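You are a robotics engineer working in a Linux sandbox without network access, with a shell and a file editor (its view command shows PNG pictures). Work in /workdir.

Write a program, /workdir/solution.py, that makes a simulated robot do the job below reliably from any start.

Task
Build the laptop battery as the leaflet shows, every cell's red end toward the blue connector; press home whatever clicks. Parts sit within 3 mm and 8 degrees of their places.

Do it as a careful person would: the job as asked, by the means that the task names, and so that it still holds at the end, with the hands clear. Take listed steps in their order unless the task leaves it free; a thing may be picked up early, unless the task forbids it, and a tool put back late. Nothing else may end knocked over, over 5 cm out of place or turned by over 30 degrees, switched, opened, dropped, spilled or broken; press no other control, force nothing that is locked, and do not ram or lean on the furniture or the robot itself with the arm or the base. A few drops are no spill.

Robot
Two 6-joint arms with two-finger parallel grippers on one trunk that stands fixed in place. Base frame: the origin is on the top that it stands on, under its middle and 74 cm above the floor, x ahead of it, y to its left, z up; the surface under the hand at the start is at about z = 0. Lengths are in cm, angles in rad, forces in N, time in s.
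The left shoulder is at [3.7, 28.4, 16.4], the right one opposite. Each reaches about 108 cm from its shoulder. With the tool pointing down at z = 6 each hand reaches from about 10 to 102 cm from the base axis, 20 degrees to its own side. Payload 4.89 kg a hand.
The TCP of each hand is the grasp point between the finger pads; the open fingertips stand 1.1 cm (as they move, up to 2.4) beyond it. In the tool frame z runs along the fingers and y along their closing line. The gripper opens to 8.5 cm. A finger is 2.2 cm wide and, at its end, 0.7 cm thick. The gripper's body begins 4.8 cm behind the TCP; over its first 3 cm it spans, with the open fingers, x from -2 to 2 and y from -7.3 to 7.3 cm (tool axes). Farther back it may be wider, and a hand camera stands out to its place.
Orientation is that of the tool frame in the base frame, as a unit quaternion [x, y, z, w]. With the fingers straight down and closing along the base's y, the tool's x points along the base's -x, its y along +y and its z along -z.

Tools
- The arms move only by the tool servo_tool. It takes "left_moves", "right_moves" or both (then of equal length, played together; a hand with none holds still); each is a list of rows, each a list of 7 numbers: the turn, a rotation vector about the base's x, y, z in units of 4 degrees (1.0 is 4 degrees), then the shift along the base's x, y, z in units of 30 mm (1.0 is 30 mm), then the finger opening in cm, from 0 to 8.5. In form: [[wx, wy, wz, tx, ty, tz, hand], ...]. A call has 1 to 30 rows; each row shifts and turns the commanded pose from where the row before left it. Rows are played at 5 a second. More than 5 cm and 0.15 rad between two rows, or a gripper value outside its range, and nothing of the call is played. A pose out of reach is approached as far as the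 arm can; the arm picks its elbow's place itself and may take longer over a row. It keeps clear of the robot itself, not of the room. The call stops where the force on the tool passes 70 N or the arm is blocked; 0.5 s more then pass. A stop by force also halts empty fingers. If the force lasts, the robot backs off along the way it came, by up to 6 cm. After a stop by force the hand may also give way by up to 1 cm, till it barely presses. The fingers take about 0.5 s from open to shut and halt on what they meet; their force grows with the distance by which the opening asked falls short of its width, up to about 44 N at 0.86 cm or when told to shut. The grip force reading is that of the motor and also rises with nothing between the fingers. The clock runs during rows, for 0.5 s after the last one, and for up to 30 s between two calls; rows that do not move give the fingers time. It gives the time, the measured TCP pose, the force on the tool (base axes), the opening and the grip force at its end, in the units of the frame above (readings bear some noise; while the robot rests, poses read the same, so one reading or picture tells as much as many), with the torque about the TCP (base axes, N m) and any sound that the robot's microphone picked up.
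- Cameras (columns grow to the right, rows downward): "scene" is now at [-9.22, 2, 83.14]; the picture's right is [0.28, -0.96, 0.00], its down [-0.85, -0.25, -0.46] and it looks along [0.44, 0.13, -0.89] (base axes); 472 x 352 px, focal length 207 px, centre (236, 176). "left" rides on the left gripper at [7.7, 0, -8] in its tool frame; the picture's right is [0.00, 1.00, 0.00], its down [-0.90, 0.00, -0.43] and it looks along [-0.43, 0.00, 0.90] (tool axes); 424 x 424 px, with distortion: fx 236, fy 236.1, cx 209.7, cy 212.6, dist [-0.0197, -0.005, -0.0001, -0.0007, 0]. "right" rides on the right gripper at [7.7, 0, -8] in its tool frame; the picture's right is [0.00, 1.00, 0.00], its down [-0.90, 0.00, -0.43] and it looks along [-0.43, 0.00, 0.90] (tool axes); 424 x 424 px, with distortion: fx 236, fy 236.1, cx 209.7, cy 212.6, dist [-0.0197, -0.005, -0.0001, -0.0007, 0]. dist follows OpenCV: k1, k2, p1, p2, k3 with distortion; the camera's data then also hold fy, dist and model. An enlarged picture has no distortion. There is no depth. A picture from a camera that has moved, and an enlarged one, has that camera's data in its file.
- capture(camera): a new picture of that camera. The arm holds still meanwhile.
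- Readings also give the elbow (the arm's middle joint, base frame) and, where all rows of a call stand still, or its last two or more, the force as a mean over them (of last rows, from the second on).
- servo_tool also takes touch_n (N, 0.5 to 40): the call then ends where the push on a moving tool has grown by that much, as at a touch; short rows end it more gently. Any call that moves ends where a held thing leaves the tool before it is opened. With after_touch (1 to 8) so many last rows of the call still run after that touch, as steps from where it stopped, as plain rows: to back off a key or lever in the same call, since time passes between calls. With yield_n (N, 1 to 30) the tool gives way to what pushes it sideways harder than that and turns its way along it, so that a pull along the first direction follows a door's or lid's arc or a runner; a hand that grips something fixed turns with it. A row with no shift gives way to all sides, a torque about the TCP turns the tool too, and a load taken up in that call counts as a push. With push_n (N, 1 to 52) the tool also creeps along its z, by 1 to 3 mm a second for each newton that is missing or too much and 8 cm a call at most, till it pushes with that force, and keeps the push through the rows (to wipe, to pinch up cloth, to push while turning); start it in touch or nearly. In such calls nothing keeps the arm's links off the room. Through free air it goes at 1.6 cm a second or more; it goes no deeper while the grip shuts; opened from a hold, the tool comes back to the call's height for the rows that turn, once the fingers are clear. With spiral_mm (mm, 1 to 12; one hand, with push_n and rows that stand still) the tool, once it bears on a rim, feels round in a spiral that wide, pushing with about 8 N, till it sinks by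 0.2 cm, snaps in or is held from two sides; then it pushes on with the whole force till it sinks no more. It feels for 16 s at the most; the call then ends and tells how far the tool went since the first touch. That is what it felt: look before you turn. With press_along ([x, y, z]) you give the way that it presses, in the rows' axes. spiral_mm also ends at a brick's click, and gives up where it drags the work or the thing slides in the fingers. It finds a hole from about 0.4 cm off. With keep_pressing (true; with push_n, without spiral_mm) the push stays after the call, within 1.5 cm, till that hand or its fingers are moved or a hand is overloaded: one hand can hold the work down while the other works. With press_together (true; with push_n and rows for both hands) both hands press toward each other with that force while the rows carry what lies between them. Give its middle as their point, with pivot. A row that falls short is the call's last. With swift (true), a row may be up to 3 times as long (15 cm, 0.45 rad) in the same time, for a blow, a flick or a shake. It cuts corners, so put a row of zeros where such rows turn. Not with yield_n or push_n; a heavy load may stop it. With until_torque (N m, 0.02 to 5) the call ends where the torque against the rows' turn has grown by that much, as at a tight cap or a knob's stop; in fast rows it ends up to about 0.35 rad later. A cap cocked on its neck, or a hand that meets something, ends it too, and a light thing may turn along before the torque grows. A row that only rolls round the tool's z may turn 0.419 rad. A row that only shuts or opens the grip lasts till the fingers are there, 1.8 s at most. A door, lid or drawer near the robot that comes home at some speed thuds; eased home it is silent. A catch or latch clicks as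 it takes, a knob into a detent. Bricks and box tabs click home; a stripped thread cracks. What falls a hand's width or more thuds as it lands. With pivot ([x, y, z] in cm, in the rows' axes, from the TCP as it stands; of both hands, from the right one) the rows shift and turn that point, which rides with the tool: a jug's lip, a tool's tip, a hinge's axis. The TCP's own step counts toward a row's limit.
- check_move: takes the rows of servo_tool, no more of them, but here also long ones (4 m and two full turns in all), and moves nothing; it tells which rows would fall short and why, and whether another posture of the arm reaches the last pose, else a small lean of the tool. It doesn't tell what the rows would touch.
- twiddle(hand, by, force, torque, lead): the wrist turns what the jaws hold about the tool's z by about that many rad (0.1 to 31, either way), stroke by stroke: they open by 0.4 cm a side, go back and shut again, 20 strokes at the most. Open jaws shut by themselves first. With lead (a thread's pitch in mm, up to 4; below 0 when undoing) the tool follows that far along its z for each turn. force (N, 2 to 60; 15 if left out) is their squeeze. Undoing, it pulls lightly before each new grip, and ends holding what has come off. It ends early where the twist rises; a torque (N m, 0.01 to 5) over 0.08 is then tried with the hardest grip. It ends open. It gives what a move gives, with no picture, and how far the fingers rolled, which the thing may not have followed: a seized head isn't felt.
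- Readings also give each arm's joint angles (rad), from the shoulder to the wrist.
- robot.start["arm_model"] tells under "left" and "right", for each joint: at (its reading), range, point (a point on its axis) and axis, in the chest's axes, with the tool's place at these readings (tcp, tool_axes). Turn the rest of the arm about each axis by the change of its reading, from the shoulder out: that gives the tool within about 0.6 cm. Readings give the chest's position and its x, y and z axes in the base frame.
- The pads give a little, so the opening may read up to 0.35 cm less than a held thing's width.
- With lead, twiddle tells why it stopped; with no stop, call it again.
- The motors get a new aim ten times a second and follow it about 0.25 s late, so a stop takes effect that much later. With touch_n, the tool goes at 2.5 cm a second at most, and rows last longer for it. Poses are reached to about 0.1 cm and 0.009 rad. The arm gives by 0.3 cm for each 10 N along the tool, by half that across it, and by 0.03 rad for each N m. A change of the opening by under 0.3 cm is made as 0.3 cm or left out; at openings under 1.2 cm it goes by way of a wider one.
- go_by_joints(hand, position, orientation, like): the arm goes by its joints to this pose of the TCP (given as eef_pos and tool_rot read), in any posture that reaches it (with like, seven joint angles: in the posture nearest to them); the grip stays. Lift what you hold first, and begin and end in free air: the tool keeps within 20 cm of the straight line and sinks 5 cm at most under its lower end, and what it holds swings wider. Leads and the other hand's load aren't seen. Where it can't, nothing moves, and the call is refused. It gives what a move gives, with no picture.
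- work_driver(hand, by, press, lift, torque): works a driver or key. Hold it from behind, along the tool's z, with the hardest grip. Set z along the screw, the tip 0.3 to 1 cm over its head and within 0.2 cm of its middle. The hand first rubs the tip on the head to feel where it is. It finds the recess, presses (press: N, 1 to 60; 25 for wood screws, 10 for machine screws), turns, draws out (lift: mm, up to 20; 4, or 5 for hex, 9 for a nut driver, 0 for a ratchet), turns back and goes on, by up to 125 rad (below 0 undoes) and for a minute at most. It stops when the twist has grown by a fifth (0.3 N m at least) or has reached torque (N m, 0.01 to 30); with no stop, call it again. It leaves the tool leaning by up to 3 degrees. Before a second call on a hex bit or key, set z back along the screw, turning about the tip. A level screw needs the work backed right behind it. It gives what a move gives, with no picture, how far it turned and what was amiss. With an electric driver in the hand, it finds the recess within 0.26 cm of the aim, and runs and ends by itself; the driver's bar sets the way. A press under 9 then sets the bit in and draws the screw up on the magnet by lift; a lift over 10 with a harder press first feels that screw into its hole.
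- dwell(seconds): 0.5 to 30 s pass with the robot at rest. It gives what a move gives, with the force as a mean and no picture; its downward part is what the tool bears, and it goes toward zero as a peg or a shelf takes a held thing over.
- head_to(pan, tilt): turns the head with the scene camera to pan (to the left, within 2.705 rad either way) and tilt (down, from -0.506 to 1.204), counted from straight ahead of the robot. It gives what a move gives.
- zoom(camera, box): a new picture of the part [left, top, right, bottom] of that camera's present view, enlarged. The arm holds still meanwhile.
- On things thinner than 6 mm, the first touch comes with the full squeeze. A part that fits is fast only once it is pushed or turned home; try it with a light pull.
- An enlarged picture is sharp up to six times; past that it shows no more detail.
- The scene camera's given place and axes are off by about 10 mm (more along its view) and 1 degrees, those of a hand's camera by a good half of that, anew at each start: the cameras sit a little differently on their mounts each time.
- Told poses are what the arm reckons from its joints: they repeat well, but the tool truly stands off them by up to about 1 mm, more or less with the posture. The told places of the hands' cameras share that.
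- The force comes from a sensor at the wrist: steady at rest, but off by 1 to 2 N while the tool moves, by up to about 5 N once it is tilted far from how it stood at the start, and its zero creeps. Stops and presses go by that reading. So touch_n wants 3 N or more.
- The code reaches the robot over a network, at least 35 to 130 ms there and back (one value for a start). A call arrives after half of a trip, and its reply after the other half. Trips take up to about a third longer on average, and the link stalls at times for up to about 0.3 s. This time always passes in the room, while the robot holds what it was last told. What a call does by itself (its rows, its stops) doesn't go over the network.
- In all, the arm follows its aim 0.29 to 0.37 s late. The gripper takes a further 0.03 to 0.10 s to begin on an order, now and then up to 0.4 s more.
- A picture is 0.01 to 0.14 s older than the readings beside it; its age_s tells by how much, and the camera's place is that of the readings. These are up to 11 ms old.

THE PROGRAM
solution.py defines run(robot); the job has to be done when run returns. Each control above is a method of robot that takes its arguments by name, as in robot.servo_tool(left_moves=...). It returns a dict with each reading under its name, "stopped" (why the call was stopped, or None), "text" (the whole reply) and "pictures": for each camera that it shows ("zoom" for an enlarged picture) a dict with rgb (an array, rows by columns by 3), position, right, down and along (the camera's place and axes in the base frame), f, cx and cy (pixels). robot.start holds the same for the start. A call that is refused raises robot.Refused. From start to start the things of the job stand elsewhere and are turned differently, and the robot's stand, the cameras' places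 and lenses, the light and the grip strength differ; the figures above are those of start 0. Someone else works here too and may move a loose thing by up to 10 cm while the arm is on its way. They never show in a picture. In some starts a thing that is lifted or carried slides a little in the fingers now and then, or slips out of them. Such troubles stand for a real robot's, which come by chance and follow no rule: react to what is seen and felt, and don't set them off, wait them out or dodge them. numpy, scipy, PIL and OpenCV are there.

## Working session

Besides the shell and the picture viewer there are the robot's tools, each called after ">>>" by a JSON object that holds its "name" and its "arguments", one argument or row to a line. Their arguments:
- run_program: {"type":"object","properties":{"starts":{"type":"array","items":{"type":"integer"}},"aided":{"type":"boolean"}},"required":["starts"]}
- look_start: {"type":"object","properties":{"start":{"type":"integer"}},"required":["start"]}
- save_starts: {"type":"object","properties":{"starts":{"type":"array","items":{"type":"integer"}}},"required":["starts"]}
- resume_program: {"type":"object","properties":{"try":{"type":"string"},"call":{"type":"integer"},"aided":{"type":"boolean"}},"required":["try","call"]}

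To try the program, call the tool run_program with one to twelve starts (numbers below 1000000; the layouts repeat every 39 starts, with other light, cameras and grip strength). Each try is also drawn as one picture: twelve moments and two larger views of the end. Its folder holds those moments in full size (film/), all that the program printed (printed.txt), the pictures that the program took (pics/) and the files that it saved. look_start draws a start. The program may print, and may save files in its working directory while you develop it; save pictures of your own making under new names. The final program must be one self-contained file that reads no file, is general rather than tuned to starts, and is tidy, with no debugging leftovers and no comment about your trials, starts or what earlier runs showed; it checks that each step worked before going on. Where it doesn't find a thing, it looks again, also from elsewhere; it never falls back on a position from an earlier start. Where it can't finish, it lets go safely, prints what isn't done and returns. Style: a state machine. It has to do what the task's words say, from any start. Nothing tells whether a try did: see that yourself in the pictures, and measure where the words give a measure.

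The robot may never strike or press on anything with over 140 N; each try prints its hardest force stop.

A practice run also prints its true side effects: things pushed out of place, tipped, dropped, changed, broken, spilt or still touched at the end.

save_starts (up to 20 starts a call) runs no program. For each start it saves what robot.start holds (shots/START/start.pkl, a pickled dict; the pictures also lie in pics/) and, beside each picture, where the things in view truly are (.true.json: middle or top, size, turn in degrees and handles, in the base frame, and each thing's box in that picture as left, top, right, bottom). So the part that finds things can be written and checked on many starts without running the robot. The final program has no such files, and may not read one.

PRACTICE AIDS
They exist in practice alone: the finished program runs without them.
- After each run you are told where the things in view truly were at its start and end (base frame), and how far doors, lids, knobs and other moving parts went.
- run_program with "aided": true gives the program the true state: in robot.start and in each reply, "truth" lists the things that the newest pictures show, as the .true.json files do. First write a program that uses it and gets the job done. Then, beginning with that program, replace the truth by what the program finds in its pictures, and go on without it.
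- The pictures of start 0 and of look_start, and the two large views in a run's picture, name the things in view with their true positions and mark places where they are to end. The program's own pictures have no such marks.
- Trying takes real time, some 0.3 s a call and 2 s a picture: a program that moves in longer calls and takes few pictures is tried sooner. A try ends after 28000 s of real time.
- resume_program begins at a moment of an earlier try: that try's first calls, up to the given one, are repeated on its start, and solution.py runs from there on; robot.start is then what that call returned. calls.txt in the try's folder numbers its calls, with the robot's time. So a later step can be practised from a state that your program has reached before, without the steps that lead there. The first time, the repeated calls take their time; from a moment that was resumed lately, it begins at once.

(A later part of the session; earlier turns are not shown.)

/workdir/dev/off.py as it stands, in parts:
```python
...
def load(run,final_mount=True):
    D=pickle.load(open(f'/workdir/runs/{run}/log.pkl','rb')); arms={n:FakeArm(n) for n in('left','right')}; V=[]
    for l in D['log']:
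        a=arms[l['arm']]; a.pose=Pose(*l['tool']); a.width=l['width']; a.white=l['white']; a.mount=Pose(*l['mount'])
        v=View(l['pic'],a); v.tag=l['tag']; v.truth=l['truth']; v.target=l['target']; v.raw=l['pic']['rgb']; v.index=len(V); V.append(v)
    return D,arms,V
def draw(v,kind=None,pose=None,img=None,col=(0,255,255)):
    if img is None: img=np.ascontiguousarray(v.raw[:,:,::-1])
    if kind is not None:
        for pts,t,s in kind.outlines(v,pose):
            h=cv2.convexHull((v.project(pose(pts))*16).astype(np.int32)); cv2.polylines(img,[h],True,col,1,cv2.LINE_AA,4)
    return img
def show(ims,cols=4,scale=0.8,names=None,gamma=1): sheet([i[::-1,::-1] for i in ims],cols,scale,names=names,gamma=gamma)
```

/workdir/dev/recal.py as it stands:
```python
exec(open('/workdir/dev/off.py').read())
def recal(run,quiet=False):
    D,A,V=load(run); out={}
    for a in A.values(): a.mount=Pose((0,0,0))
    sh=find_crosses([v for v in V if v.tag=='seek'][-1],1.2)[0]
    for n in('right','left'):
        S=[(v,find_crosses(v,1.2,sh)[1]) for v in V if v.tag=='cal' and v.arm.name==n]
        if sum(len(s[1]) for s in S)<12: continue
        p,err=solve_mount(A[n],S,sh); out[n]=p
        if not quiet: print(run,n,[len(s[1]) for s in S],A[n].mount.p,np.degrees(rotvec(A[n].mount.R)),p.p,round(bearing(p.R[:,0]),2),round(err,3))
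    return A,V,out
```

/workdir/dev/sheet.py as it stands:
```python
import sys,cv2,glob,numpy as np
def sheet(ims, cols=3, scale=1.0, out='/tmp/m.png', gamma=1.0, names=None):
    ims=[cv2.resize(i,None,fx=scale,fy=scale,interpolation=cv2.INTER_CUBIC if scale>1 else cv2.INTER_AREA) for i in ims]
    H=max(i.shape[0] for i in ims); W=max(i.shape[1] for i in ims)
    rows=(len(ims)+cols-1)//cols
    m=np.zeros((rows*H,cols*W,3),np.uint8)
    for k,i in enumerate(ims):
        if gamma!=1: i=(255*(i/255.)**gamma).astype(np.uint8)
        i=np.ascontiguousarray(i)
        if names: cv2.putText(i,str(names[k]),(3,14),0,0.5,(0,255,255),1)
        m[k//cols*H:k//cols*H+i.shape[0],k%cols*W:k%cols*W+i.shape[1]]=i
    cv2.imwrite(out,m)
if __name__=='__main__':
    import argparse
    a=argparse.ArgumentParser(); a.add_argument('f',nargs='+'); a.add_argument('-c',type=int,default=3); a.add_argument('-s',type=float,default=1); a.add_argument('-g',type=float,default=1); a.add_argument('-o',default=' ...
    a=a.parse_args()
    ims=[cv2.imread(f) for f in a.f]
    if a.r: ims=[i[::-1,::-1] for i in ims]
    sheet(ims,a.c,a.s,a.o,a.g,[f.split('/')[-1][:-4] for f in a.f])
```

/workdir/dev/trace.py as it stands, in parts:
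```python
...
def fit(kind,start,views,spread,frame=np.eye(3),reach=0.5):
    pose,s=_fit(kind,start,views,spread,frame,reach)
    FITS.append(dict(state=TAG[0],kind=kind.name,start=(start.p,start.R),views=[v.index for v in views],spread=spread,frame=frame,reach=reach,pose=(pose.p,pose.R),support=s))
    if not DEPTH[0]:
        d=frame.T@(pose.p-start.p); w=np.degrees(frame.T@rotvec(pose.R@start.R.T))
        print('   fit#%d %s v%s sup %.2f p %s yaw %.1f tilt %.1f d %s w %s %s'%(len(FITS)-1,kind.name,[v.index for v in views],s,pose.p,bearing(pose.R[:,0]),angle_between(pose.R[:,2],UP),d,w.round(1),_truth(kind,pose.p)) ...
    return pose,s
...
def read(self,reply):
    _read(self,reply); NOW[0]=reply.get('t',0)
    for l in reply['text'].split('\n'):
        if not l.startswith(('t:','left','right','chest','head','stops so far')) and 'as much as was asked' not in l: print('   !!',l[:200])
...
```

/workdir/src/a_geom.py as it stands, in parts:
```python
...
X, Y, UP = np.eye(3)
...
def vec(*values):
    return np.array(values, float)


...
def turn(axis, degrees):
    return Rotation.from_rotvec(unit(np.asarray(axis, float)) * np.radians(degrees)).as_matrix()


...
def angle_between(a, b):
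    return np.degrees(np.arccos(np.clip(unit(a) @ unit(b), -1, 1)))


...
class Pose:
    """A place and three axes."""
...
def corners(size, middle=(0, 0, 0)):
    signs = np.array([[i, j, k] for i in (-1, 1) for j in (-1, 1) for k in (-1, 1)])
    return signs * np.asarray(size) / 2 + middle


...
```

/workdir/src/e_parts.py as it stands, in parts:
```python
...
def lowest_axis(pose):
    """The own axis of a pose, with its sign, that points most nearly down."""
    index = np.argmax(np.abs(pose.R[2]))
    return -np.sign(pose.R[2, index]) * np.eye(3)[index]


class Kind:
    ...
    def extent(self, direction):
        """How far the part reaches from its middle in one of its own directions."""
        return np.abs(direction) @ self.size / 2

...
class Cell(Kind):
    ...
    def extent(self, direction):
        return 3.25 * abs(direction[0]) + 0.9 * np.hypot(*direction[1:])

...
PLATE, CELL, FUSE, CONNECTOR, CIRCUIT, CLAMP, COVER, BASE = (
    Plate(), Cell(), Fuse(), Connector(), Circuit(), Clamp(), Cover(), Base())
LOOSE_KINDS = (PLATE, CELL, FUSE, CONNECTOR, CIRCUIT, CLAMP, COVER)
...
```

```bash
cd /workdir; awk '/examine.*protection/{f=1} f' runs/017_start4/trace.txt | sed -n 8,50p | cut -c1-170; ls runs/017_start4 | head; grep -n -i snap runs/017_start4/calls.txt | head; ls start0 start0/pics shots | head -40
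```

```text
pick: the fingers missed the protection board
[recover] t=849 call=655 
[choose] t=855 call=659 
[examine] t=855 call=659 protection board [-0.89  2.31]
   fit#154 lower shell v[148, 149] sup 0.69 p [34.93 10.45  1.01] yaw -89.6 tilt 0.0 d [0.02 0.02 0.  ] w [ 0. -0.  0.] T[34.9, 10.5, 2.2] y-90.0 t0
   fit#155 protection board v[150] sup 0.96 p [26.71 10.58  2.14] yaw -90.7 tilt 10.4 d [-0.2  -0.01 -0.08] w [-4.6  2.  -0.7] T[26.7, 10.5, 2.0] y-90.0 t9
   plan right ('fit', np.float64(1.25), 'open 1.30', 'roll -149', array([ 0.09, -0.16, -0.98]))
[pick] t=860 call=667 
   fit#156 protection board v[150, 151] sup 0.79 p [26.7  10.59  2.15] yaw -90.8 tilt 10.6 d [-0.01  0.01  0.02] w [-0.6  0.7 -0.2] T[26.7, 10.5, 2.0] y-90.0 t9
   fit#157 protection board v[151] sup 0.68 p [26.69 10.41  2.15] yaw -90.8 tilt 10.6 d [-0.   -0.18  0.  ] w [-0.  0. -0.] T[26.7, 10.5, 2.0] y-90.0 t9
   feel (5,) free left [ 0.11 -0.01  0.06] dR [ 0.  -0.1 -0.2] F [ 0.4 -0.9  0.9] w 1.27
   feel (18,) free left [0.09 0.07 0.05] dR [ 0.  -0.1 -0.2] F [ 1.1 -0.3 -0.6] w 0.31
[insert] t=873 call=674 protection board [-0.89  2.31]
   fit#158 protection board v[152] sup 0.57 p [37.29 11.18  5.52] yaw -89.6 tilt 2.5 d [-0.2   0.   -0.03] w [0.4 2.4 0. ] T[37.2, 11.3, 5.3] y-90.0 t10
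   feel (4,) touch left [0.07 0.05 0.55] dR [ 0.2 -0.1 -0.1] F [ 1.  -0.2  0. ] w 0.31
   feel (4,) touch left [-0.03  0.03  0.43] dR [-0.7  0.3 -0.2] F [ 0.5 -0.8 -0.5] w 0.31
   feel (4,) touch left [ 0.07 -0.    0.55] dR [ 0.3 -0.2  0.3] F [1.3 0.3 1.1] w 0.31
   feel (4,) touch left [-0.05  0.01  0.52] dR [ 0.3 -0.2 -0.1] F [ 0.7 -0.3  0.8] w 0.31
   feel (4,) touch left [-0.01 -0.06  0.44] dR [-0.2  0.3 -0.2] F [0.8 0.  1. ] w 0.31
   feel (4,) touch left [0.02 0.05 1.24] dR [-0.2 -0.2  0.3] F [ 0.5 -0.7  0.9] w 0.31
   feel (4,) touch left [ 0.03 -0.    1.32] dR [ 0.7  0.2 -0.1] F [ 1.5 -0.8  1.2] w 0.31
   feel (4,) touch left [-0.06 -0.01  0.44] dR [-0.4  0.2 -0.1] F [0.6 0.3 0.8] w 0.31
   feel (4,) touch left [ 0.05 -0.04  0.44] dR [-0.4 -0.3  0.3] F [ 1.6 -0.3  1.1] w 0.31
   feel (4,) touch left [0.02 0.03 0.48] dR [ 0.2  0.3 -0.1] F [ 1.6 -0.8  0.9] w 0.31
   feel (4,) touch left [-0.09 -0.01  1.23] dR [-0.1 -0.3 -0.1] F [ 0.4 -0.4  0.6] w 0.31
insert: the protection board does not go in
[recover] t=928 call=710 
[choose] t=931 call=712 
[search] t=931 call=712 
[choose] t=936 call=717 
[examine] t=936 call=717 protection board [-0.89  2.31]
   fit#161 lower shell v[154, 155] sup 0.54 p [34.82 10.44  1.01] yaw -89.8 tilt 0.0 d [-0.11 -0.01  0.  ] w [ 0.   0.  -0.2] T[34.8, 10.5, 2.2] y-90.0 t0
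   fit#162 protection board v[156] sup 0.93 p [37.21 11.27  2.21] yaw -89.8 tilt 1.5 d [-0.05 -0.01  0.18] w [-0.4  0.2 -0.2] T[37.1, 11.3, 2.2] y-90.0 t0
   plan right None
   fit#163 lower shell v[157, 158] sup 0.66 p [34.85 10.47  1.08] yaw -90.3 tilt 0.0 d [0.03 0.03 0.  ] w [-0.  -0.  -0.6] T[34.8, 10.5, 2.2] y-90.0 t0
   fit#164 protection board v[159] sup 0.90 p [37.2  11.36  2.33] yaw -90.4 tilt 0.9 d [-0.01  0.09  0.11] w [ 1.5  0.8 -0.6] T[37.1, 11.3, 2.2] y-90.0 t0
   plan left None
[choose] t=948 call=733 
[examine] t=948 call=733 protection board [-0.89  2.31]
   fit#165 lower shell v[160, 161] sup 0.57 p [34.8  10.42  1.01] yaw -89.8 tilt 0.0 d [-0.05 -0.05  0.  ] w [ 0.  -0.   0.6] T[34.8, 10.5, 2.2] y-90.0 t0
   fit#166 protection board v[162] sup 0.92 p [37.18 11.3   2.34] yaw -89.9 tilt 1.9 d [-0.02 -0.06  0.01] w [-2.1 -0.9  0.5] T[37.1, 11.3, 2.2] y-90.0 t0
   plan right None
   fit#167 lower shell v[163, 164] sup 0.73 p [34.83 10.46  1.08] yaw -90.4 tilt 0.0 d [0.02 0.04 0.  ] w [-0.  -0.  -0.6] T[34.8, 10.5, 2.2] y-90.0 t0
calls.txt
film
film.png
log.pkl
pics
printed.txt
solution.py
trace.txt
shots:
0
1
10
11
12
13
14
15
16
17
18
19
2
3
4
5
6
7
8
9

start0:
pics

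start0/pics:
000_left.json
000_left.png
000_right.json
000_right.png
000_scene.json
000_scene.png
```

```bash
cd /workdir; cat > /tmp/a.py <<'E'
exec(open('/workdir/dev/off.py').read())
D,arms,V=load('017_start4')
for i in (112,113,114,117,140,141,142,145):
    for t in V[i].truth:
        if 'fuse' in t['name'] or 'connector' in t['name']: print(i,{k:v for k,v in t.items() if k not in('box',)})
show([draw(V[i]) for i in (112,113,114,117,140,141,142,145)],4,0.75)
E
python3 /tmp/a.py
```

```text
112 {'name': 'connector block', 'centre': [50.5, -4.6, 1.1], 'size': [1.2, 2.4, 2.2], 'yaw': -10.0, 'tilt': 180, 'foot_top_z': [0.0, 2.2]}
112 {'name': 'thermal fuse', 'centre': [33.3, -0.3, 5.5], 'size': [1.2, 0.7, 1.4], 'yaw': 90.0, 'tilt': 4, 'foot_top_z': [4.7, 6.2]}
113 {'name': 'connector block', 'centre': [50.5, -4.6, 1.1], 'size': [1.2, 2.4, 2.2], 'yaw': -10.0, 'tilt': 180, 'foot_top_z': [0.0, 2.2]}
113 {'name': 'thermal fuse', 'centre': [33.3, -0.4, 2.5], 'size': [1.2, 0.7, 1.4], 'yaw': 90.0, 'tilt': 0, 'foot_top_z': [1.8, 3.2]}
114 {'name': 'connector block', 'centre': [50.5, -4.6, 1.1], 'size': [1.2, 2.4, 2.2], 'yaw': -10.0, 'tilt': 180, 'foot_top_z': [0.0, 2.2]}
114 {'name': 'thermal fuse', 'centre': [33.3, -0.4, 2.4], 'size': [1.2, 0.7, 1.4], 'yaw': 90.0, 'tilt': 0, 'foot_top_z': [1.7, 3.1]}
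117 {'name': 'connector block', 'centre': [50.5, -4.6, 1.1], 'size': [1.2, 2.4, 2.2], 'yaw': -10.0, 'tilt': 180, 'foot_top_z': [0.0, 2.2]}
117 {'name': 'thermal fuse', 'centre': [33.3, -0.4, 2.4], 'size': [1.2, 0.7, 1.4], 'yaw': 90.0, 'tilt': 0, 'foot_top_z': [1.7, 3.1]}
140 {'name': 'connector block', 'centre': [35.5, -0.3, 5.8], 'size': [1.2, 2.4, 2.2], 'yaw': 90.0, 'tilt': 2, 'foot_top_z': [4.6, 6.9]}
140 {'name': 'thermal fuse', 'centre': [33.3, -0.4, 2.4], 'size': [1.2, 0.7, 1.4], 'yaw': 90.0, 'tilt': 0, 'foot_top_z': [1.7, 3.1]}
141 {'name': 'connector block', 'centre': [35.5, -0.4, 2.6], 'size': [1.2, 2.4, 2.2], 'yaw': 90.0, 'tilt': 0, 'foot_top_z': [1.5, 3.8]}
141 {'name': 'thermal fuse', 'centre': [33.3, -0.4, 2.4], 'size': [1.2, 0.7, 1.4], 'yaw': 90.0, 'tilt': 0, 'foot_top_z': [1.7, 3.1]}
142 {'name': 'connector block', 'centre': [35.5, -0.4, 2.5], 'size': [1.2, 2.4, 2.2], 'yaw': 90.0, 'tilt': 0, 'foot_top_z': [1.4, 3.6]}
142 {'name': 'thermal fuse', 'centre': [33.3, -0.4, 2.4], 'size': [1.2, 0.7, 1.4], 'yaw': 90.0, 'tilt': 0, 'foot_top_z': [1.7, 3.1]}
145 {'name': 'connector block', 'centre': [35.5, -0.4, 2.5], 'size': [1.2, 2.4, 2.2], 'yaw': 90.0, 'tilt': 0, 'foot_top_z': [1.4, 3.6]}
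145 {'name': 'thermal fuse', 'centre': [33.3, -0.4, 2.4], 'size': [1.2, 0.7, 1.4], 'yaw': 90.0, 'tilt': 0, 'foot_top_z': [1.7, 3.1]}
```

View /tmp/m.png

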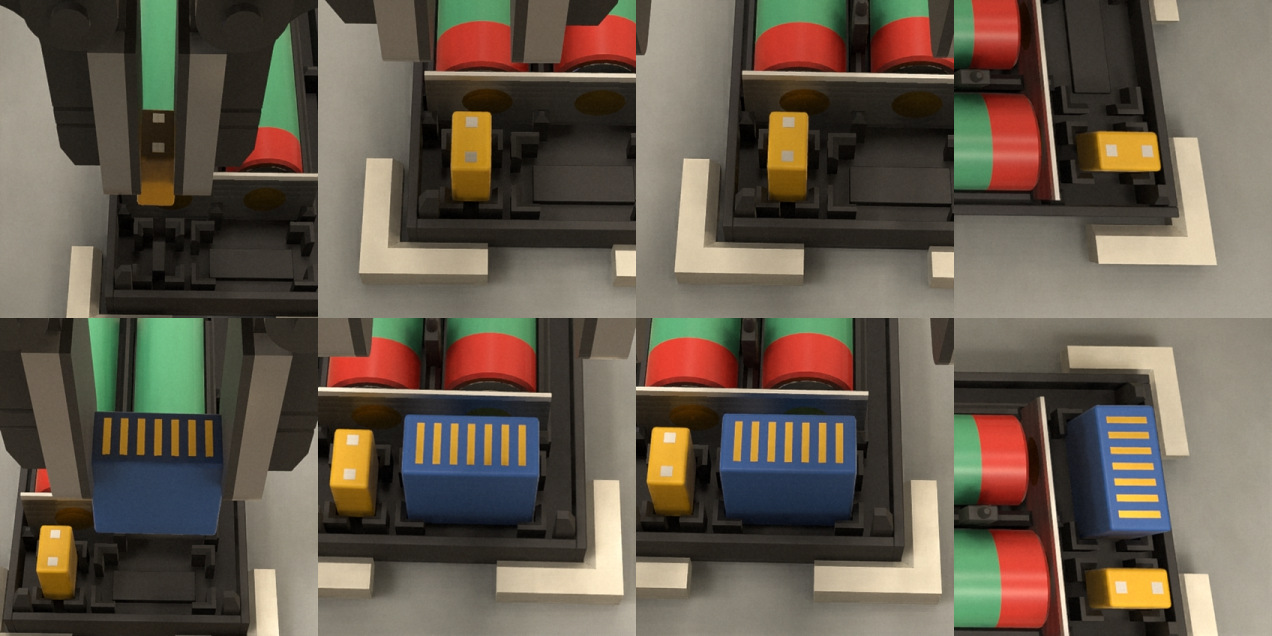

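```bash
cd /workdir; ls shots/4 shots/4/pics; python3 - <<'E'
import json,glob
for f in glob.glob('/workdir/shots/4/pics/*.true.json')[:1]:
    d=json.load(open(f))
    print(type(d), d.keys() if isinstance(d,dict) else len(d))
    for t in (d if isinstance(d,list) else d.get('things',d)): print(str(t)[:260])
E
ls runs/017_start4/film; ls pics | head; tail -3 runs/017_start4/calls.txt; cat runs/017_start4/printed.txt | cut -c1-300 | head
```

```text
shots/4:
pics
start.pkl

shots/4/pics:
000_left.json
000_left.png
000_left.true.json
000_right.json
000_right.png
000_right.true.json
000_scene.json
000_scene.png
000_scene.true.json
<class 'dict'> dict_keys(['time_s', 'things'])
{'name': 'green battery cell', 'centre': [47.5, 42.0, 1.9], 'size': [6.5, 1.8, 1.8], 'yaw': -177.0, 'tilt': 0, 'foot_top_z': [1.0, 2.8]}
{'name': 'green battery cell', 'centre': [46.2, 31.8, 1.9], 'size': [6.5, 1.8, 1.8], 'yaw': 160.0, 'tilt': 0, 'foot_top_z': [1.0, 2.8]}
{'name': 'green battery cell', 'centre': [42.2, 27.0, 1.9], 'size': [6.5, 1.8, 1.8], 'yaw': -14.0, 'tilt': 0, 'foot_top_z': [1.0, 2.8]}
{'name': 'cell clamp', 'centre': [36.5, -7.5, 2.0], 'size': [1.6, 3.4, 0.4], 'yaw': -82.0, 'tilt': 0, 'foot_top_z': [1.8, 2.2]}
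{'name': 'cell clamp', 'centre': [36.5, -12.7, 2.0], 'size': [1.6, 3.4, 0.4], 'yaw': -100.0, 'tilt': 0, 'foot_top_z': [1.8, 2.2]}
{'name': 'cell clamp', 'centre': [36.5, -17.9, 2.0], 'size': [1.6, 3.4, 0.4], 'yaw': -86.0, 'tilt': 0, 'foot_top_z': [1.8, 2.2]}
{'name': 'connector block', 'centre': [50.5, -4.6, 1.1], 'size': [1.2, 2.4, 2.2], 'yaw': -10.0, 'tilt': 180, 'foot_top_z': [0.0, 2.2]}
{'name': 'thermal fuse', 'centre': [55.5, -13.9, 0.4], 'size': [1.2, 0.7, 1.4], 'yaw': -20.0, 'tilt': 90, 'foot_top_z': [0.0, 0.7]}
{'name': 'upper battery shell', 'centre': [44.5, 10.5, 1.8], 'size': [24.2, 5.6, 1.7], 'yaw': -90.0, 'tilt': 0, 'foot_top_z': [1.0, 2.7], 'box': [349, 173, 372, 190]}
{'name': 'battery leaflet', 'centre': [61.3, 10.5, 13.3], 'size': [42.0, 19.3, 26.5], 'yaw': -90.0, 'tilt': 0, 'foot_top_z': [0.0, 26.5], 'box': [357, 140, 421, 199]}
{'name': 'orange cloth', 'centre': [33.8, -48.1, 1.7], 'corners': [[44.6, -39.0, 0.1], [34.5, -36.9, 0.3], [26.1, -51.9, 0.3], [37.9, -59.0, 0.4]], 'top_z': 5.5, 'own_corners': [[31.4, -44.2, 0.1], [26.1, -51.9, 0.3], [36.8, -56.6, 0.1], [44.6, -39.0, 0.1]], '
{'name': 'lower battery shell', 'centre': [34.8, 10.5, 2.2], 'size': [24.2, 5.6, 2.4], 'yaw': -90.0, 'tilt': 0, 'foot_top_z': [1.0, 3.4], 'box': [336, 174, 357, 190]}
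{'name': 'grey job board', 'centre': [35.3, 10.5, 1.0], 'size': [68.0, 27.0, 1.9], 'yaw': -90.0, 'tilt': 0, 'foot_top_z': [0.0, 1.9], 'box': [315, 164, 391, 209]}
00_0s.png
01_40s.png
02_88s.png
03_128s.png
04_181s.png
05_252s.png
06_388s.png
07_537s.png
08_662s.png
09_779s.png
10_959s.png
11_1104s.png
890 1100.9 s zoom
891 1101.5 s check_move
892 1104.4 s servo_tool
real 1258 s |    !! heard: snap |    !! heard: snap | pick: the fingers missed the protection board | insert: the protection board does not go in | The protection board at (-0.9, 2.3) cm from the shell's middle could not be put in. | Not done: protection board at (-0.9, 2.3) cm from the shell's midd
```

```bash
cd /workdir; for s in 0 12 17; do echo == $s; grep -v "fit#.*lower\|^\[choose" runs/017_start$s/trace.txt | awk '/examine.* 2.54/{f=1} f' | head -36 | cut -c1-165; done
```

```text
== 0
[examine] t=122 call=114 contact plate [ 2.54 -0.25]
   fit#27 contact plate v[36] sup 0.99 p [ 23.34 -19.55   1.83] yaw -89.8 tilt 0.2 d [-0.05 -0.08 -0.07] w [ 0.2  0.1 -0. ] T[23.3, -19.6, 1.9] y-90.0 t0
   plan right ('fit', np.float64(0.2), 'open 1.32', 'roll -23', array([-0.,  0., -1.]))
[pick] t=126 call=118 
   fit#28 contact plate v[36, 37] sup 0.86 p [ 23.33 -19.53   1.87] yaw -89.8 tilt 0.4 d [-0.    0.02  0.04] w [0.1 0.2 0. ] T[23.3, -19.6, 1.9] y-90.0 t0
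   fit#29 contact plate v[37] sup 0.84 p [ 23.34 -19.51   1.87] yaw -89.9 tilt 0.4 d [ 0.01  0.02 -0.  ] w [ 0.  -0.  -0.2] T[23.3, -19.6, 1.9] y-90.0 t0
   feel (5,) free left [-0.02 -0.03 -0.01] dR [-0.  -0.1  0. ] F [-1.  -0.5  0.3] w 1.2
   feel (18,) free left [-0.04 -0.04 -0.03] dR [-0.  -0.1  0. ] F [-1.4 -0.5  0. ] w 0.24
[insert] t=136 call=125 contact plate [ 2.54 -0.25]
   fit#30 contact plate v[38] sup 0.59 p [29.57  3.14  5.3 ] yaw -89.6 tilt 0.5 d [ 0.02 -0.01 -0.  ] w [-0.   0.  -0.1] T[29.6, 3.0, 5.3] y-90.0 t1
   feel (4,) touch left [-0.01 -0.04  0.39] dR [ 0.3  0.2 -0. ] F [0.1 0.  0.7] w 0.24
[check] t=150 call=135 
   fit#32 contact plate v[39, 42] sup 0.94 p [29.53  3.38  2.1 ] yaw -89.7 tilt 0.4 d [-0.05  0.26  0.  ] w [-0.1  0.4  0. ] T[29.5, 3.2, 2.1] y-90.0 t8
[examine] t=152 call=140 contact plate [ 9.4  -0.25]
   fit#33 contact plate v[43] sup 0.99 p [ 23.31 -23.36   1.84] yaw -89.8 tilt 0.2 d [-0.09 -0.1  -0.06] w [0.1 0.1 0. ] T[23.3, -23.4, 1.9] y-90.0 t0
   plan right ('fit', np.float64(0.13), 'open 1.32', 'roll -15', array([-0.,  0., -1.]))
[pick] t=154 call=144 
   fit#34 contact plate v[43, 44] sup 0.91 p [ 23.32 -23.35   1.92] yaw -89.7 tilt 0.7 d [0.   0.01 0.08] w [0.  0.5 0. ] T[23.3, -23.4, 1.9] y-90.0 t0
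   fit#35 contact plate v[44] sup 0.85 p [ 23.33 -23.34   1.92] yaw -89.6 tilt 0.7 d [ 0.01  0.01 -0.  ] w [-0.   0.   0.2] T[23.3, -23.4, 1.9] y-90.0 t0
   feel (5,) free left [ 0.03 -0.01 -0.04] dR [-0.4 -0.3 -0.1] F [-0.7  0.8  0.5] w 1.2
   feel (18,) free left [ 0.03 -0.02 -0.02] dR [-0.4 -0.3 -0.1] F [-1.1  0.5 -0.7] w 0.19
[insert] t=165 call=151 contact plate [ 9.4  -0.25]
   fit#36 contact plate v[45] sup 0.66 p [29.45 -3.71  5.2 ] yaw -89.7 tilt 3.3 d [ 0.16 -0.01  0.03] w [-0.  -3.2 -0.1] T[29.6, -3.8, 5.2] y-90.0 t1
   feel (4,) touch left [ 0.1  -0.    0.93] dR [-0.2 -0.2  0. ] F [-1.   0.2  0.8] w 0.19
   feel (4,) touch left [-0.01 -0.    0.94] dR [-0.2 -0.2  0. ] F [-0.4  0.4  0.8] w 0.19
   feel (4,) touch left [-0.01  0.04  0.46] dR [0.3 0.  0. ] F [-0.9 -0.5  1.3] w 0.19
   feel (4,) touch left [-0.02 -0.03  1.14] dR [-0.3  0.3  0. ] F [-1.3  0.3  0.4] w 0.19
   feel (4,) touch left [-0.   -0.05  0.48] dR [-0.2 -0.1  0. ] F [-0.9  0.1 -0.3] w 0.19
   feel (4,) touch left [0.02 0.05 0.94] dR [0.3 0.  0. ] F [-1.2 -0.5  0.6] w 0.19
   feel (4,) touch left [-0.    0.02  1.07] dR [0.3 0.  0. ] F [-1.8 -0.1  0.7] w 0.19
   feel (4,) touch left [-0.03 -0.    0.83] dR [-0.1 -0.1 -0.5] F [-2.2  1.3 -0.2] w 0.19
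   feel (4,) touch left [ 0.02 -0.04  1.07] dR [-0.2  0.1  0.3] F [-1.4  0.4  0.6] w 0.19
   feel (4,) touch left [-0.01  0.03  0.47] dR [-0.2  0.1  0.3] F [-0.8  0.4  0.6] w 0.19
   feel (4,) touch left [ 0.08 -0.04  1.08] dR [ 0.3 -0.2 -0.2] F [-0.8 -0.7  0.9] w 0.19
insert: the contact plate does not go in
[recover] t=226 call=187 
== 12
[examine] t=118 call=114 contact plate [ 2.54 -0.25]
   fit#27 contact plate v[36] sup 0.97 p [ 28.39 -14.71   1.71] yaw -90.1 tilt 0.3 d [ 0.01 -0.16 -0.05] w [0.2 0.1 0.2] T[28.3, -14.6, 1.9] y-90.0 t0
   plan right ('fit', np.float64(0.24), 'open 1.32', 'roll -28', array([-0.,  0., -1.]))
[pick] t=121 call=118 
   fit#28 contact plate v[36, 37] sup 0.87 p [ 28.38 -14.7    1.77] yaw -90.1 tilt 0.5 d [-0.    0.01  0.06] w [0.1 0.2 0. ] T[28.3, -14.6, 1.9] y-90.0 t0
   fit#29 contact plate v[37] sup 0.79 p [ 28.39 -14.68   1.77] yaw -90.6 tilt 0.5 d [0.   0.02 0.  ] w [-0.  -0.  -0.5] T[28.3, -14.6, 1.9] y-90.0 t0
   feel (5,) free left [ 0.   -0.02  0.03] dR [0.2 0.  0.1] F [ 0.3 -0.6  0.4] w 1.2
   feel (18,) free left [ 0.01 -0.01  0.05] dR [0.2 0.  0.1] F [ 0.3 -0.6 -0.1] w 0.24
[insert] t=132 call=125 contact plate [ 2.54 -0.25]
   fit#30 contact plate v[38] sup 0.40 p [34.56  7.95  5.2 ] yaw -90.0 tilt 0.6 d [ 0.   -0.06 -0.01] w [-0.3 -0.1  0.1] T[34.5, 8.0, 5.3] y-90.0 t1
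   feel (4,) touch left [0.01 0.   0.42] dR [0.3 0.1 0.1] F [0.4 0.  1. ] w 0.24
[check] t=145 call=135 
   fit#32 contact plate v[39, 42] sup 0.96 p [34.62  7.81  1.9 ] yaw -90.1 tilt 0.8 d [ 0.02 -0.21 -0.06] w [ 0.7  0.2 -0. ] T[34.6, 8.0, 2.1] y-90.0 t6
[examine] t=146 call=140 contact plate [ 9.4  -0.25]
   fit#33 contact plate v[43] sup 0.97 p [ 28.39 -18.51   1.73] yaw -90.1 tilt 0.2 d [ 0.01 -0.17 -0.02] w [0.2 0.  0.1] T[28.3, -18.4, 1.9] y-90.0 t0
   plan right ('fit', np.float64(0.18), 'open 1.32', 'roll -22', array([-0.,  0., -1.]))
[pick] t=149 call=144 
   fit#34 contact plate v[43, 44] sup 0.78 p [ 28.39 -18.52   1.79] yaw -90.4 tilt 0.2 d [ 0.   -0.01  0.05] w [-0.1  0.1 -0.3] T[28.3, -18.4, 1.9] y-90.0 t0
   fit#35 contact plate v[44] sup 0.78 p [ 28.4  -18.57   1.79] yaw -89.9 tilt 0.2 d [ 0.01 -0.05 -0.  ] w [0.  0.  0.5] T[28.3, -18.4, 1.9] y-90.0 t0
   feel (5,) free left [ 0.02  0.03 -0.02] dR [-0.2 -0.1 -0. ] F [ 0.4 -0.2  1. ] w 1.2
   feel (18,) free left [-0.04  0.01  0.04] dR [-0.2 -0.1 -0. ] F [0.3 0.1 0. ] w 0.24
[insert] t=159 call=151 contact plate [ 9.4  -0.25]
   fit#36 contact plate v[45] sup 0.65 p [34.61  1.12  5.14] yaw -90.7 tilt 0.2 d [ 0.   -0.03 -0.01] w [-0.1 -0.1  0.3] T[34.6, 1.2, 5.3] y-90.0 t1
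   feel (4,) touch left [0.03 0.02 0.47] dR [-0.   0.  -0.4] F [ 1.1 -0.3  1.2] w 0.24
   feel (4,) touch left [-0.06  0.03  0.46] dR [-0.   0.   0.2] F [-0.1 -0.4  1.1] w 0.24
   feel (4,) touch left [ 0.08 -0.04  0.47] dR [-0.   0.   0.2] F [0.8 0.2 1. ] w 0.24
   feel (4,) touch left [-0.01 -0.01  0.48] dR [-0.   0.   0.2] F [0.  0.  0.9] w 0.24
   feel (4,) touch left [-0.   -0.09  0.47] dR [-0.  -0.1 -0.4] F [0.7 0.  1.2] w 0.24
   feel (4,) touch left [0.01 0.06 0.89] dR [-0.  -0.1  0.2] F [ 0.7 -0.1  1.1] w 0.24
   feel (4,) touch left [-0.04  0.03  0.98] dR [-0.   0.   0.2] F [0.6 0.1 0.7] w 0.24
   feel (4,) touch left [ 0.03 -0.05  1.1 ] dR [-0.  -0.1  0.2] F [ 0.8 -0.3  0.9] w 0.24
   feel (4,) touch left [ 0.04 -0.08  0.47] dR [-0.  -0.1 -0.3] F [ 0.9 -1.   0.3] w 0.24
   feel (4,) touch left [0.06 0.   0.46] dR [ 0.1 -0.1 -0.4] F [ 0.1 -0.5  1. ] w 0.24
   feel (4,) touch left [-0.01 -0.02  0.9 ] dR [-0.5 -0.1  0.2] F [ 0.7 -0.5  1.1] w 0.24
insert: the contact plate does not go in
[recover] t=225 call=189 
== 17
[examine] t=138 call=130 contact plate [ 2.54 -0.25]
   fit#30 contact plate v[40] sup 0.96 p [ 23.42 -23.44   1.82] yaw -90.4 tilt 0.1 d [ 0.19 -0.07 -0.03] w [ 0.1  0.1 -0.1] T[23.3, -23.4, 1.9] y-90.0 t0
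   plan right ('fit', np.float64(0.13), 'open 1.32', 'roll -15', array([-0.,  0., -1.]))
[pick] t=142 call=134 
   fit#31 contact plate v[40, 41] sup 0.84 p [ 23.42 -23.45   1.84] yaw -90.5 tilt 0.4 d [-0.   -0.01  0.02] w [ 0.   0.3 -0.1] T[23.3, -23.4, 1.9] y-90.0 t0
   fit#32 contact plate v[41] sup 0.75 p [ 23.42 -23.47   1.84] yaw -90.5 tilt 0.4 d [ 0.   -0.02  0.  ] w [0. 0. 0.] T[23.3, -23.4, 1.9] y-90.0 t0
   feel (5,) free left [-0.   -0.03 -0.02] dR [-0. -0. -0.] F [ 0.2  0.  -0.1] w 1.22
   feel (18,) free left [ 0.07 -0.02 -0.04] dR [-0. -0. -0.] F [ 0.  -0.3 -0.3] w 0.19
[insert] t=152 call=141 contact plate [ 2.54 -0.25]
   fit#33 contact plate v[42] sup 0.80 p [29.57  2.88  5.19] yaw -90.6 tilt 0.4 d [ 0.01 -0.04  0.  ] w [-0.2  0.2  0.1] T[29.4, 3.0, 5.3] y-91.0 t1
   feel (4,) touch left [ 0.03 -0.02  0.39] dR [ 0.   0.1 -0. ] F [0.8 0.  0.8] w 0.19
[check] t=166 call=151 
   fit#35 contact plate v[43, 46] sup 0.90 p [29.65  3.22  2.04] yaw -90.5 tilt 0.4 d [ 0.02  0.26 -0.01] w [-0.2  0.4 -0.1] T[29.6, 3.1, 2.1] y-90.0 t8
[search] t=167 call=156 
[examine] t=171 call=161 contact plate [ 9.4  -0.25]
   fit#37 contact plate v[48] sup 0.92 p [24.77 -7.49  1.85] yaw -87.0 tilt 0.4 d [0.06 0.6  0.  ] w [-0.4  0.   0.4] T[24.7, -8.2, 1.4] y-90.0 t71
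   plan right ('fit', np.float64(0.32), 'open 1.32', 'roll -38', array([-0.  , -0.01, -1.  ]))
[pick] t=173 call=165 
   fit#38 contact plate v[48, 49] sup 0.71 p [24.54 -7.48  1.69] yaw -87.1 tilt 0.4 d [-0.24  0.01 -0.17] w [ 0.4 -0.4 -0.1] T[24.7, -8.2, 1.4] y-90.0 t71
   fit#39 contact plate v[49] sup 0.64 p [24.42 -7.47  1.69] yaw -87.1 tilt 0.4 d [-0.12  0.01 -0.  ] w [-0. -0. -0.] T[24.7, -8.2, 1.4] y-90.0 t71
   feel (5,) free left [-0.03 -0.09  0.03] dR [-0.   0.3  0.3] F [0.  0.8 0.3] w 1.34
pick: the fingers missed the contact plate
[recover] t=181 call=170 
[examine] t=184 call=172 contact plate [ 9.4  -0.25]
   fit#41 contact plate v[52] sup 0.92 p [24.77 -7.44  1.69] yaw -87.0 tilt 0.4 d [0.23 0.04 0.  ] w [-0.   0.   0.1] T[24.7, -8.2, 1.4] y-90.0 t71
   plan right ('fit', np.float64(1.18), 'open 1.32', 'roll 141', array([ 0.01, -0.  , -1.  ]))
[pick] t=188 call=180 
   fit#42 contact plate v[52, 53] sup 0.85 p [25.01 -7.41  1.64] yaw -86.9 tilt 0.3 d [ 0.24  0.02 -0.05] w [-0.1  0.1  0.1] T[24.7, -8.2, 1.4] y-90.0 t71
   fit#43 contact plate v[53] sup 0.85 p [25.01 -7.41  1.64] yaw -86.9 tilt 0.3 d [0.   0.01 0.  ] w [ 0.  0. -0.] T[24.7, -8.2, 1.4] y-90.0 t71
   feel (5,) free left [ 0.05 -0.01  0.05] dR [-0.  -0.2 -0.3] F [0.  0.4 0.1] w 1.28
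pick: the fingers missed the contact plate
[recover] t=200 call=185 
[examine] t=203 call=187 contact plate [ 9.4  -0.25]
   fit#45 contact plate v[56] sup 0.93 p [24.78 -7.4   1.65] yaw -87.0 tilt 0.3 d [-0.23  0.01  0.01] w [-0.  -0.  -0.1] T[24.7, -8.2, 1.4] y-90.0 t71
   plan right ('fit', np.float64(1.37), 'open 1.32', 'roll -44', array([ 0.21,  0.01, -0.98]))
[pick] t=214 call=197 
```

```bash
cd /workdir; head -32 runs/017_start17/trace.txt | cut -c1-200; cat > /tmp/a.py <<'E'
exec(open('/workdir/dev/off.py').read())
D,arms,V=load('017_start17')
ims=[draw(V[i]) for i in (22,23,24,25,48,49)]
D,arms,V=load('017_start0')
ims+=[draw(V[i]) for i in (44,45)]
show(ims,4,0.75)
E
python3 /tmp/a.py
```

```text
[survey] t=0 call=0 
[calibrate] t=6 call=5 
[take_stock] t=48 call=42 
   leaflet [47.35  1.9  -0.05] 43.0 clutter [array([ 31.12, -47.42,   1.95])]
   contact plate [ 23.3 -19.6   1.9] -90; contact plate [ 23.3 -15.8   1.9] -90; contact plate [ 23.2 -23.4   1.9] -90; contact plate [ 23.3 -12.    1.9] -90; cell clamp [ 31.5 -12.6   2. ] -82; cell 
[choose] t=56 call=55 
[examine] t=56 call=55 contact plate [-11.18  -0.25]
   fit#13 lower shell v[20, 21] sup 0.68 p [29.9   5.43  0.95] yaw -90.4 tilt 0.0 d [ 0.  0. -0.] w [-0.  0. -0.] T[29.8, 5.5, 2.2] y-90.0 t0
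   fit#14 contact plate v[22] sup 0.98 p [ 23.39 -12.04   1.82] yaw -90.5 tilt 0.1 d [ 0.08 -0.07 -0.04] w [ 0.1  0.1 -0. ] T[23.3, -12.0, 1.9] y-90.0 t0
   plan right ('fit', np.float64(0.31), 'open 1.32', 'roll -37', array([-0.,  0., -1.]))
[pick] t=63 call=63 
   fit#15 contact plate v[22, 23] sup 0.87 p [ 23.39 -12.04   1.84] yaw -90.6 tilt 0.6 d [-0.   -0.01  0.03] w [ 0.   0.5 -0.1] T[23.3, -12.0, 1.9] y-90.0 t0
   fit#16 contact plate v[23] sup 0.82 p [ 23.4  -12.06   1.84] yaw -90.8 tilt 0.6 d [ 0.01 -0.01 -0.  ] w [ 0.   0.  -0.2] T[23.3, -12.0, 1.9] y-90.0 t0
   feel (5,) free left [-0.06  0.02 -0.07] dR [-0.1 -0.   0.1] F [ 0.3 -0.5  0.1] w 1.28
   feel (18,) free left [-0.1   0.01 -0.08] dR [-0.1 -0.   0.1] F [ 0.4 -0.2  0. ] w 0.19
[insert] t=74 call=70 contact plate [-11.18  -0.25]
   fit#17 contact plate v[24] sup 0.53 p [29.69 16.62  5.21] yaw -90.9 tilt 0.1 d [-0.02  0.02 -0.01] w [ 0.1 -0.1  0.3] T[29.6, 16.6, 5.2] y-91.0 t1
   feel (4,) touch left [-0.02  0.06  0.26] dR [ 0.  -0.  -0.1] F [0.3 0.1 0.7] w 0.19
[check] t=88 call=80 
   fit#18 lower shell v[26, 27] sup 0.62 p [29.89  5.43  0.95] yaw -90.5 tilt 0.0 d [-0.01  0.01  0.  ] w [-0.  -0.  -0.1] T[29.8, 5.5, 2.2] y-90.0 t0
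   fit#19 contact plate v[25, 28] sup 0.87 p [29.78 16.57  2.13] yaw -91.1 tilt 0.8 d [ 0.05 -0.04  0.08] w [-0.7 -0.3 -0.7] T[29.6, 16.7, 2.1] y-91.0 t0
[choose] t=90 call=85 
[examine] t=90 call=85 contact plate [-4.32 -0.25]
   fit#20 contact plate v[29] sup 0.98 p [ 23.41 -15.81   1.82] yaw -90.5 tilt 0.1 d [ 0.13 -0.05 -0.03] w [ 0.   0.1 -0.2] T[23.3, -15.8, 1.9] y-90.0 t0
   plan right ('fit', np.float64(0.26), 'open 1.32', 'roll -31', array([-0.,  0., -1.]))
[pick] t=93 call=89 
   fit#21 contact plate v[29, 30] sup 0.75 p [ 23.42 -15.84   1.86] yaw -91.0 tilt 0.4 d [ 0.   -0.03  0.04] w [-0.   0.3 -0.5] T[23.3, -15.8, 1.9] y-90.0 t0
   fit#22 contact plate v[30] sup 0.82 p [ 23.43 -15.88   1.86] yaw -90.7 tilt 0.4 d [ 0.01 -0.04 -0.  ] w [0.  0.  0.3] T[23.3, -15.8, 1.9] y-90.0 t0
   feel (5,) free left [ 0.01 -0.   -0.02] dR [-0.1  0.2 -0.1] F [ 0.3 -0.1  0.1] w 1.22
   feel (18,) free left [ 0.03 -0.01  0.01] dR [-0.1  0.2 -0.1] F [ 0.1 -0.2 -0.5] w 0.19
[insert] t=103 call=96 contact plate [-4.32 -0.25]
   !! stopped in row 6 (right hand): the held thing left the tool; the commanded pose is now the measured one
```

View /tmp/m.png

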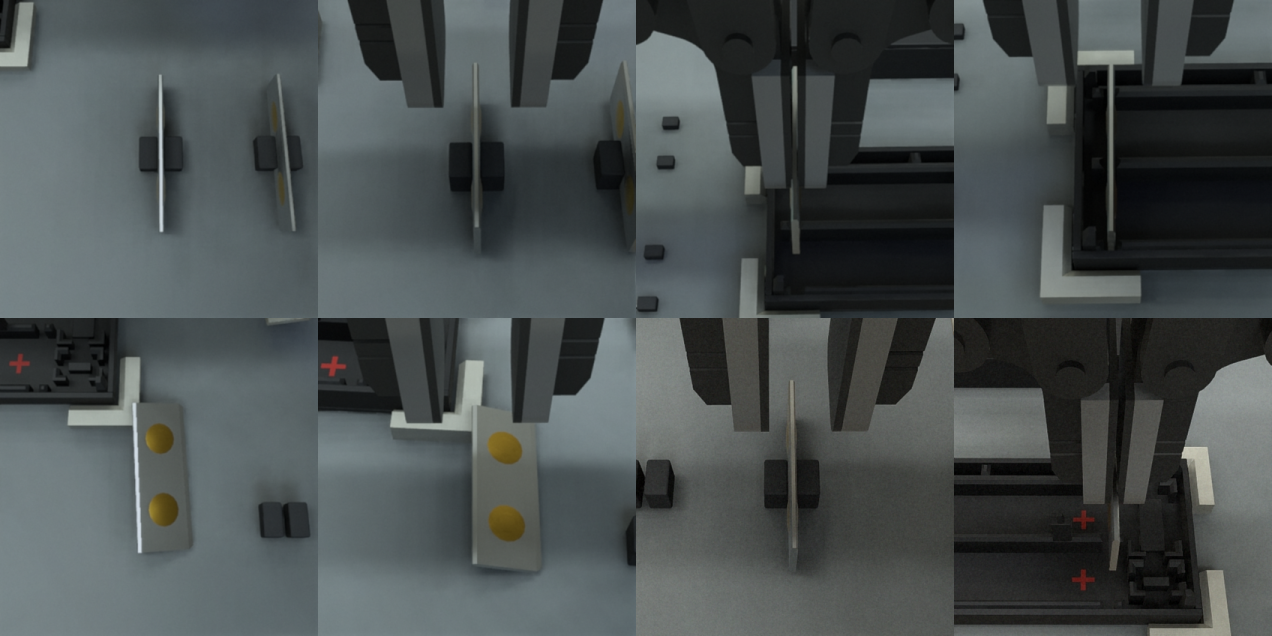

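```bash
cd /workdir; cat > /tmp/a.py <<'E'
exec(open('/workdir/dev/off.py').read())
D,arms,V=load('017_start4')
seen=set()
for v in V:
    for t in v.truth:
        if t['name'] not in seen: seen.add(t['name']); print(t['name'],t.get('size'))
F=D['fits']
K={k.name:k for k in LOOSE_KINDS+(BASE,)}
ims=[]
for fi,vi in ((151,146),(152,147),(155,150),(158,152),(162,156),(120,124),(120,125),(120,126)):
    f=F[fi]; ims.append(draw(V[vi],K[f['kind']],Pose(*f['pose'])))
show(ims,4,0.75)
E
python3 /tmp/a.py; cat dev/dims.py
```

```text
green battery cell [6.5, 1.8, 1.8]
protection board [12.0, 0.3, 1.9]
cell clamp [1.6, 3.4, 0.4]
connector block [1.2, 2.4, 2.2]
thermal fuse [1.2, 0.7, 1.4]
upper battery shell [24.2, 5.6, 1.7]
contact plate [0.3, 4.6, 1.8]
lower battery shell [24.2, 5.6, 2.4]
grey job board [68.0, 27.0, 1.9]
battery leaflet [42.0, 19.3, 26.5]
orange cloth None
exec(open('/workdir/dev/recal.py').read())
class K:
    def __init__(s,f,q): s.f=f; s.q=np.array(q,float)
    def outlines(s,v,pose): return s.f(s.q,v,pose)
def cyl(x0,x1,r): return np.vstack([ring((x,0,0),r,Y,UP) for x in (x0,x1)])
def miss_of(k,pose,views,span=0.1):
    out=[]
    for v in views:
        for pts,t,sg in k.outlines(v,pose):
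            sp,n,e,ok=v.edges(pts,pose,t,sg,span)
            if len(sp): out.append(np.where(ok,((v.project(pose(sp))-e)*n).sum(1)/v.scale(pose.p),0.1))
    m=np.concatenate(out); return np.mean(np.minimum(np.abs(m),0.06))
def tune(k,pose,views,spread,steps):
    pose,s=fit(k,pose,views,np.array(spread,float)); best=miss_of(k,pose,views)
    for scale in (2,1,0.5):
        for i,st in enumerate(steps):
            for d in (st*scale,-st*scale):
                for _ in range(6):
                    if st==0: break
                    k.q[i]+=d; p2,s2=fit(k,pose,views,np.array(spread,float),reach=0.15); m=miss_of(k,p2,views)
                    if m<best: best,pose,s=m,p2,s2
                    else: k.q[i]-=d; break
    return pose,s,best
def near(v,name):
    T=[t for t in v.truth if name in t['name']]
    return min(T,key=lambda t:np.linalg.norm(np.array(t['centre'])-v.target)) if T else None
```

View /tmp/m.png

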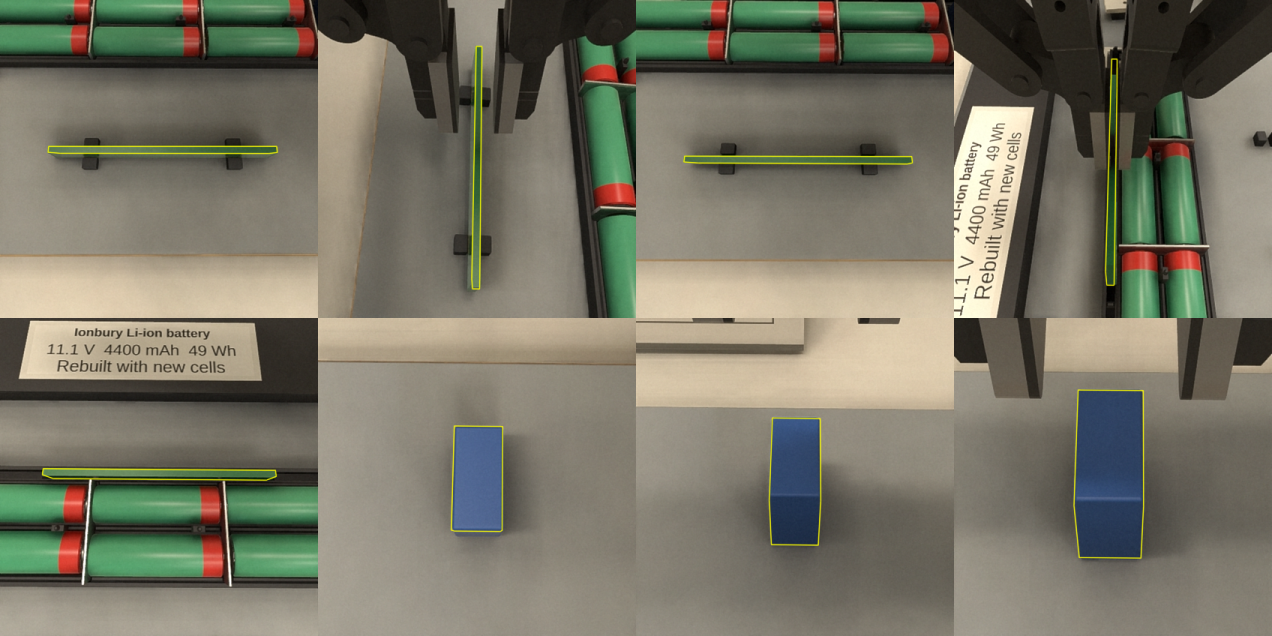

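```bash
cd /workdir; cat > /tmp/a.py <<'E'
exec(open('/workdir/dev/off.py').read())
D,arms,V=load('017_start4')
F=D['fits']
K={k.name:k for k in LOOSE_KINDS+(BASE,)}
def bev(size,b): return np.vstack([corners(size-2*b*(1-e)) for e in np.eye(3)])
for fi in (84,91,92,99,108,114,120,126,132,139,140,146):
    f=F[fi]; k=K[f['kind']]; views=[V[i] for i in f['views']]
    T=[t for t in views[0].truth if k.name in t['name']][0]
    p=Pose(*f['pose']); d=lowest_axis(p); 
    R=turn(np.cross(p.R@d,-UP)+1e-9,angle_between(p.R@d,-UP))@p.R
    z=(1.0 if T['foot_top_z'][0]>0.5 else 0)+k.extent(d)+(0.01 if views[0].arm.name=='right' else 0.08)
    s=''
    for b in (0,0.04,0.08,0.12):
        k.outlines=lambda v,pose,b=b,k=k:[(bev(k.size,b),k.tint,1)]
        st=Pose((*p.p[:2],z),R)
        q,su=fit(k,st,views,k.free,reach=0.3)
        q2,su2=fit(k,st,views,vec(.5,.5,.03,.3,.3,15),reach=0.3)
        s+=' | dz %5.2f tilt %4.1f sup %.2f/%.2f'%(q.p[2]-z,angle_between(q.R@d,-UP),su,su2)
    print(fi,k.name[:5],s)
E
python3 /tmp/a.py
```

```text
84 therm  | dz -0.12 tilt 30.7 sup 0.59/0.33 | dz -0.16 tilt 34.6 sup 0.63/0.34 | dz -0.17 tilt 39.9 sup 0.68/0.34 | dz -0.16 tilt 43.8 sup 0.67/0.35
91 therm  | dz  0.07 tilt 10.2 sup 0.79/0.72 | dz  0.04 tilt  2.6 sup 0.86/0.79 | dz  0.06 tilt  3.8 sup 0.81/0.80 | dz  0.04 tilt  8.2 sup 0.78/0.71
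92 therm  | dz  0.07 tilt  6.0 sup 0.74/0.65 | dz  0.07 tilt  5.6 sup 0.76/0.74 | dz  0.04 tilt  3.7 sup 0.76/0.74 | dz  0.07 tilt 10.0 sup 0.72/0.67
99 therm  | dz -0.05 tilt  5.3 sup 0.84/0.71 | dz -0.05 tilt  4.6 sup 0.87/0.80 | dz -0.00 tilt  3.0 sup 0.85/0.84 | dz  0.06 tilt  1.5 sup 0.76/0.77
108 conne  | dz -0.05 tilt  3.4 sup 0.82/0.73 | dz  0.00 tilt  2.0 sup 0.82/0.79 | dz  0.06 tilt  1.5 sup 0.83/0.81 | dz  0.12 tilt  3.3 sup 0.82/0.75
114 conne  | dz -0.12 tilt  4.5 sup 0.83/0.76 | dz -0.09 tilt  4.2 sup 0.81/0.79 | dz -0.04 tilt  4.5 sup 0.78/0.77 | dz  0.02 tilt  4.8 sup 0.74/0.71
120 conne  | dz -0.13 tilt  3.6 sup 0.95/0.87 | dz -0.11 tilt  3.3 sup 0.92/0.89 | dz -0.05 tilt  3.6 sup 0.88/0.88 | dz  0.00 tilt  3.9 sup 0.84/0.82
126 conne  | dz -0.21 tilt  1.0 sup 0.94/0.87 | dz -0.17 tilt  1.3 sup 0.90/0.86 | dz -0.11 tilt  1.4 sup 0.87/0.84 | dz -0.06 tilt  1.3 sup 0.83/0.82
132 conne  | dz -0.01 tilt  2.2 sup 0.85/0.81 | dz  0.00 tilt  1.7 sup 0.84/0.83 | dz  0.02 tilt  1.5 sup 0.82/0.81 | dz  0.09 tilt  1.2 sup 0.78/0.75
139 conne  | dz  0.06 tilt  4.3 sup 0.81/0.78 | dz  0.03 tilt  1.6 sup 0.87/0.86 | dz  0.03 tilt  3.9 sup 0.85/0.83 | dz  0.05 tilt  5.3 sup 0.78/0.74
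140 conne  | dz  0.01 tilt  3.3 sup 0.81/0.80 | dz  0.03 tilt  2.2 sup 0.86/0.83 | dz  0.03 tilt  4.6 sup 0.85/0.82 | dz  0.04 tilt  5.9 sup 0.81/0.75
146 conne  | dz  0.03 tilt  1.6 sup 0.80/0.79 | dz  0.06 tilt  1.0 sup 0.83/0.83 | dz  0.09 tilt  0.6 sup 0.84/0.83 | dz  0.14 tilt  2.3 sup 0.78/0.75
```

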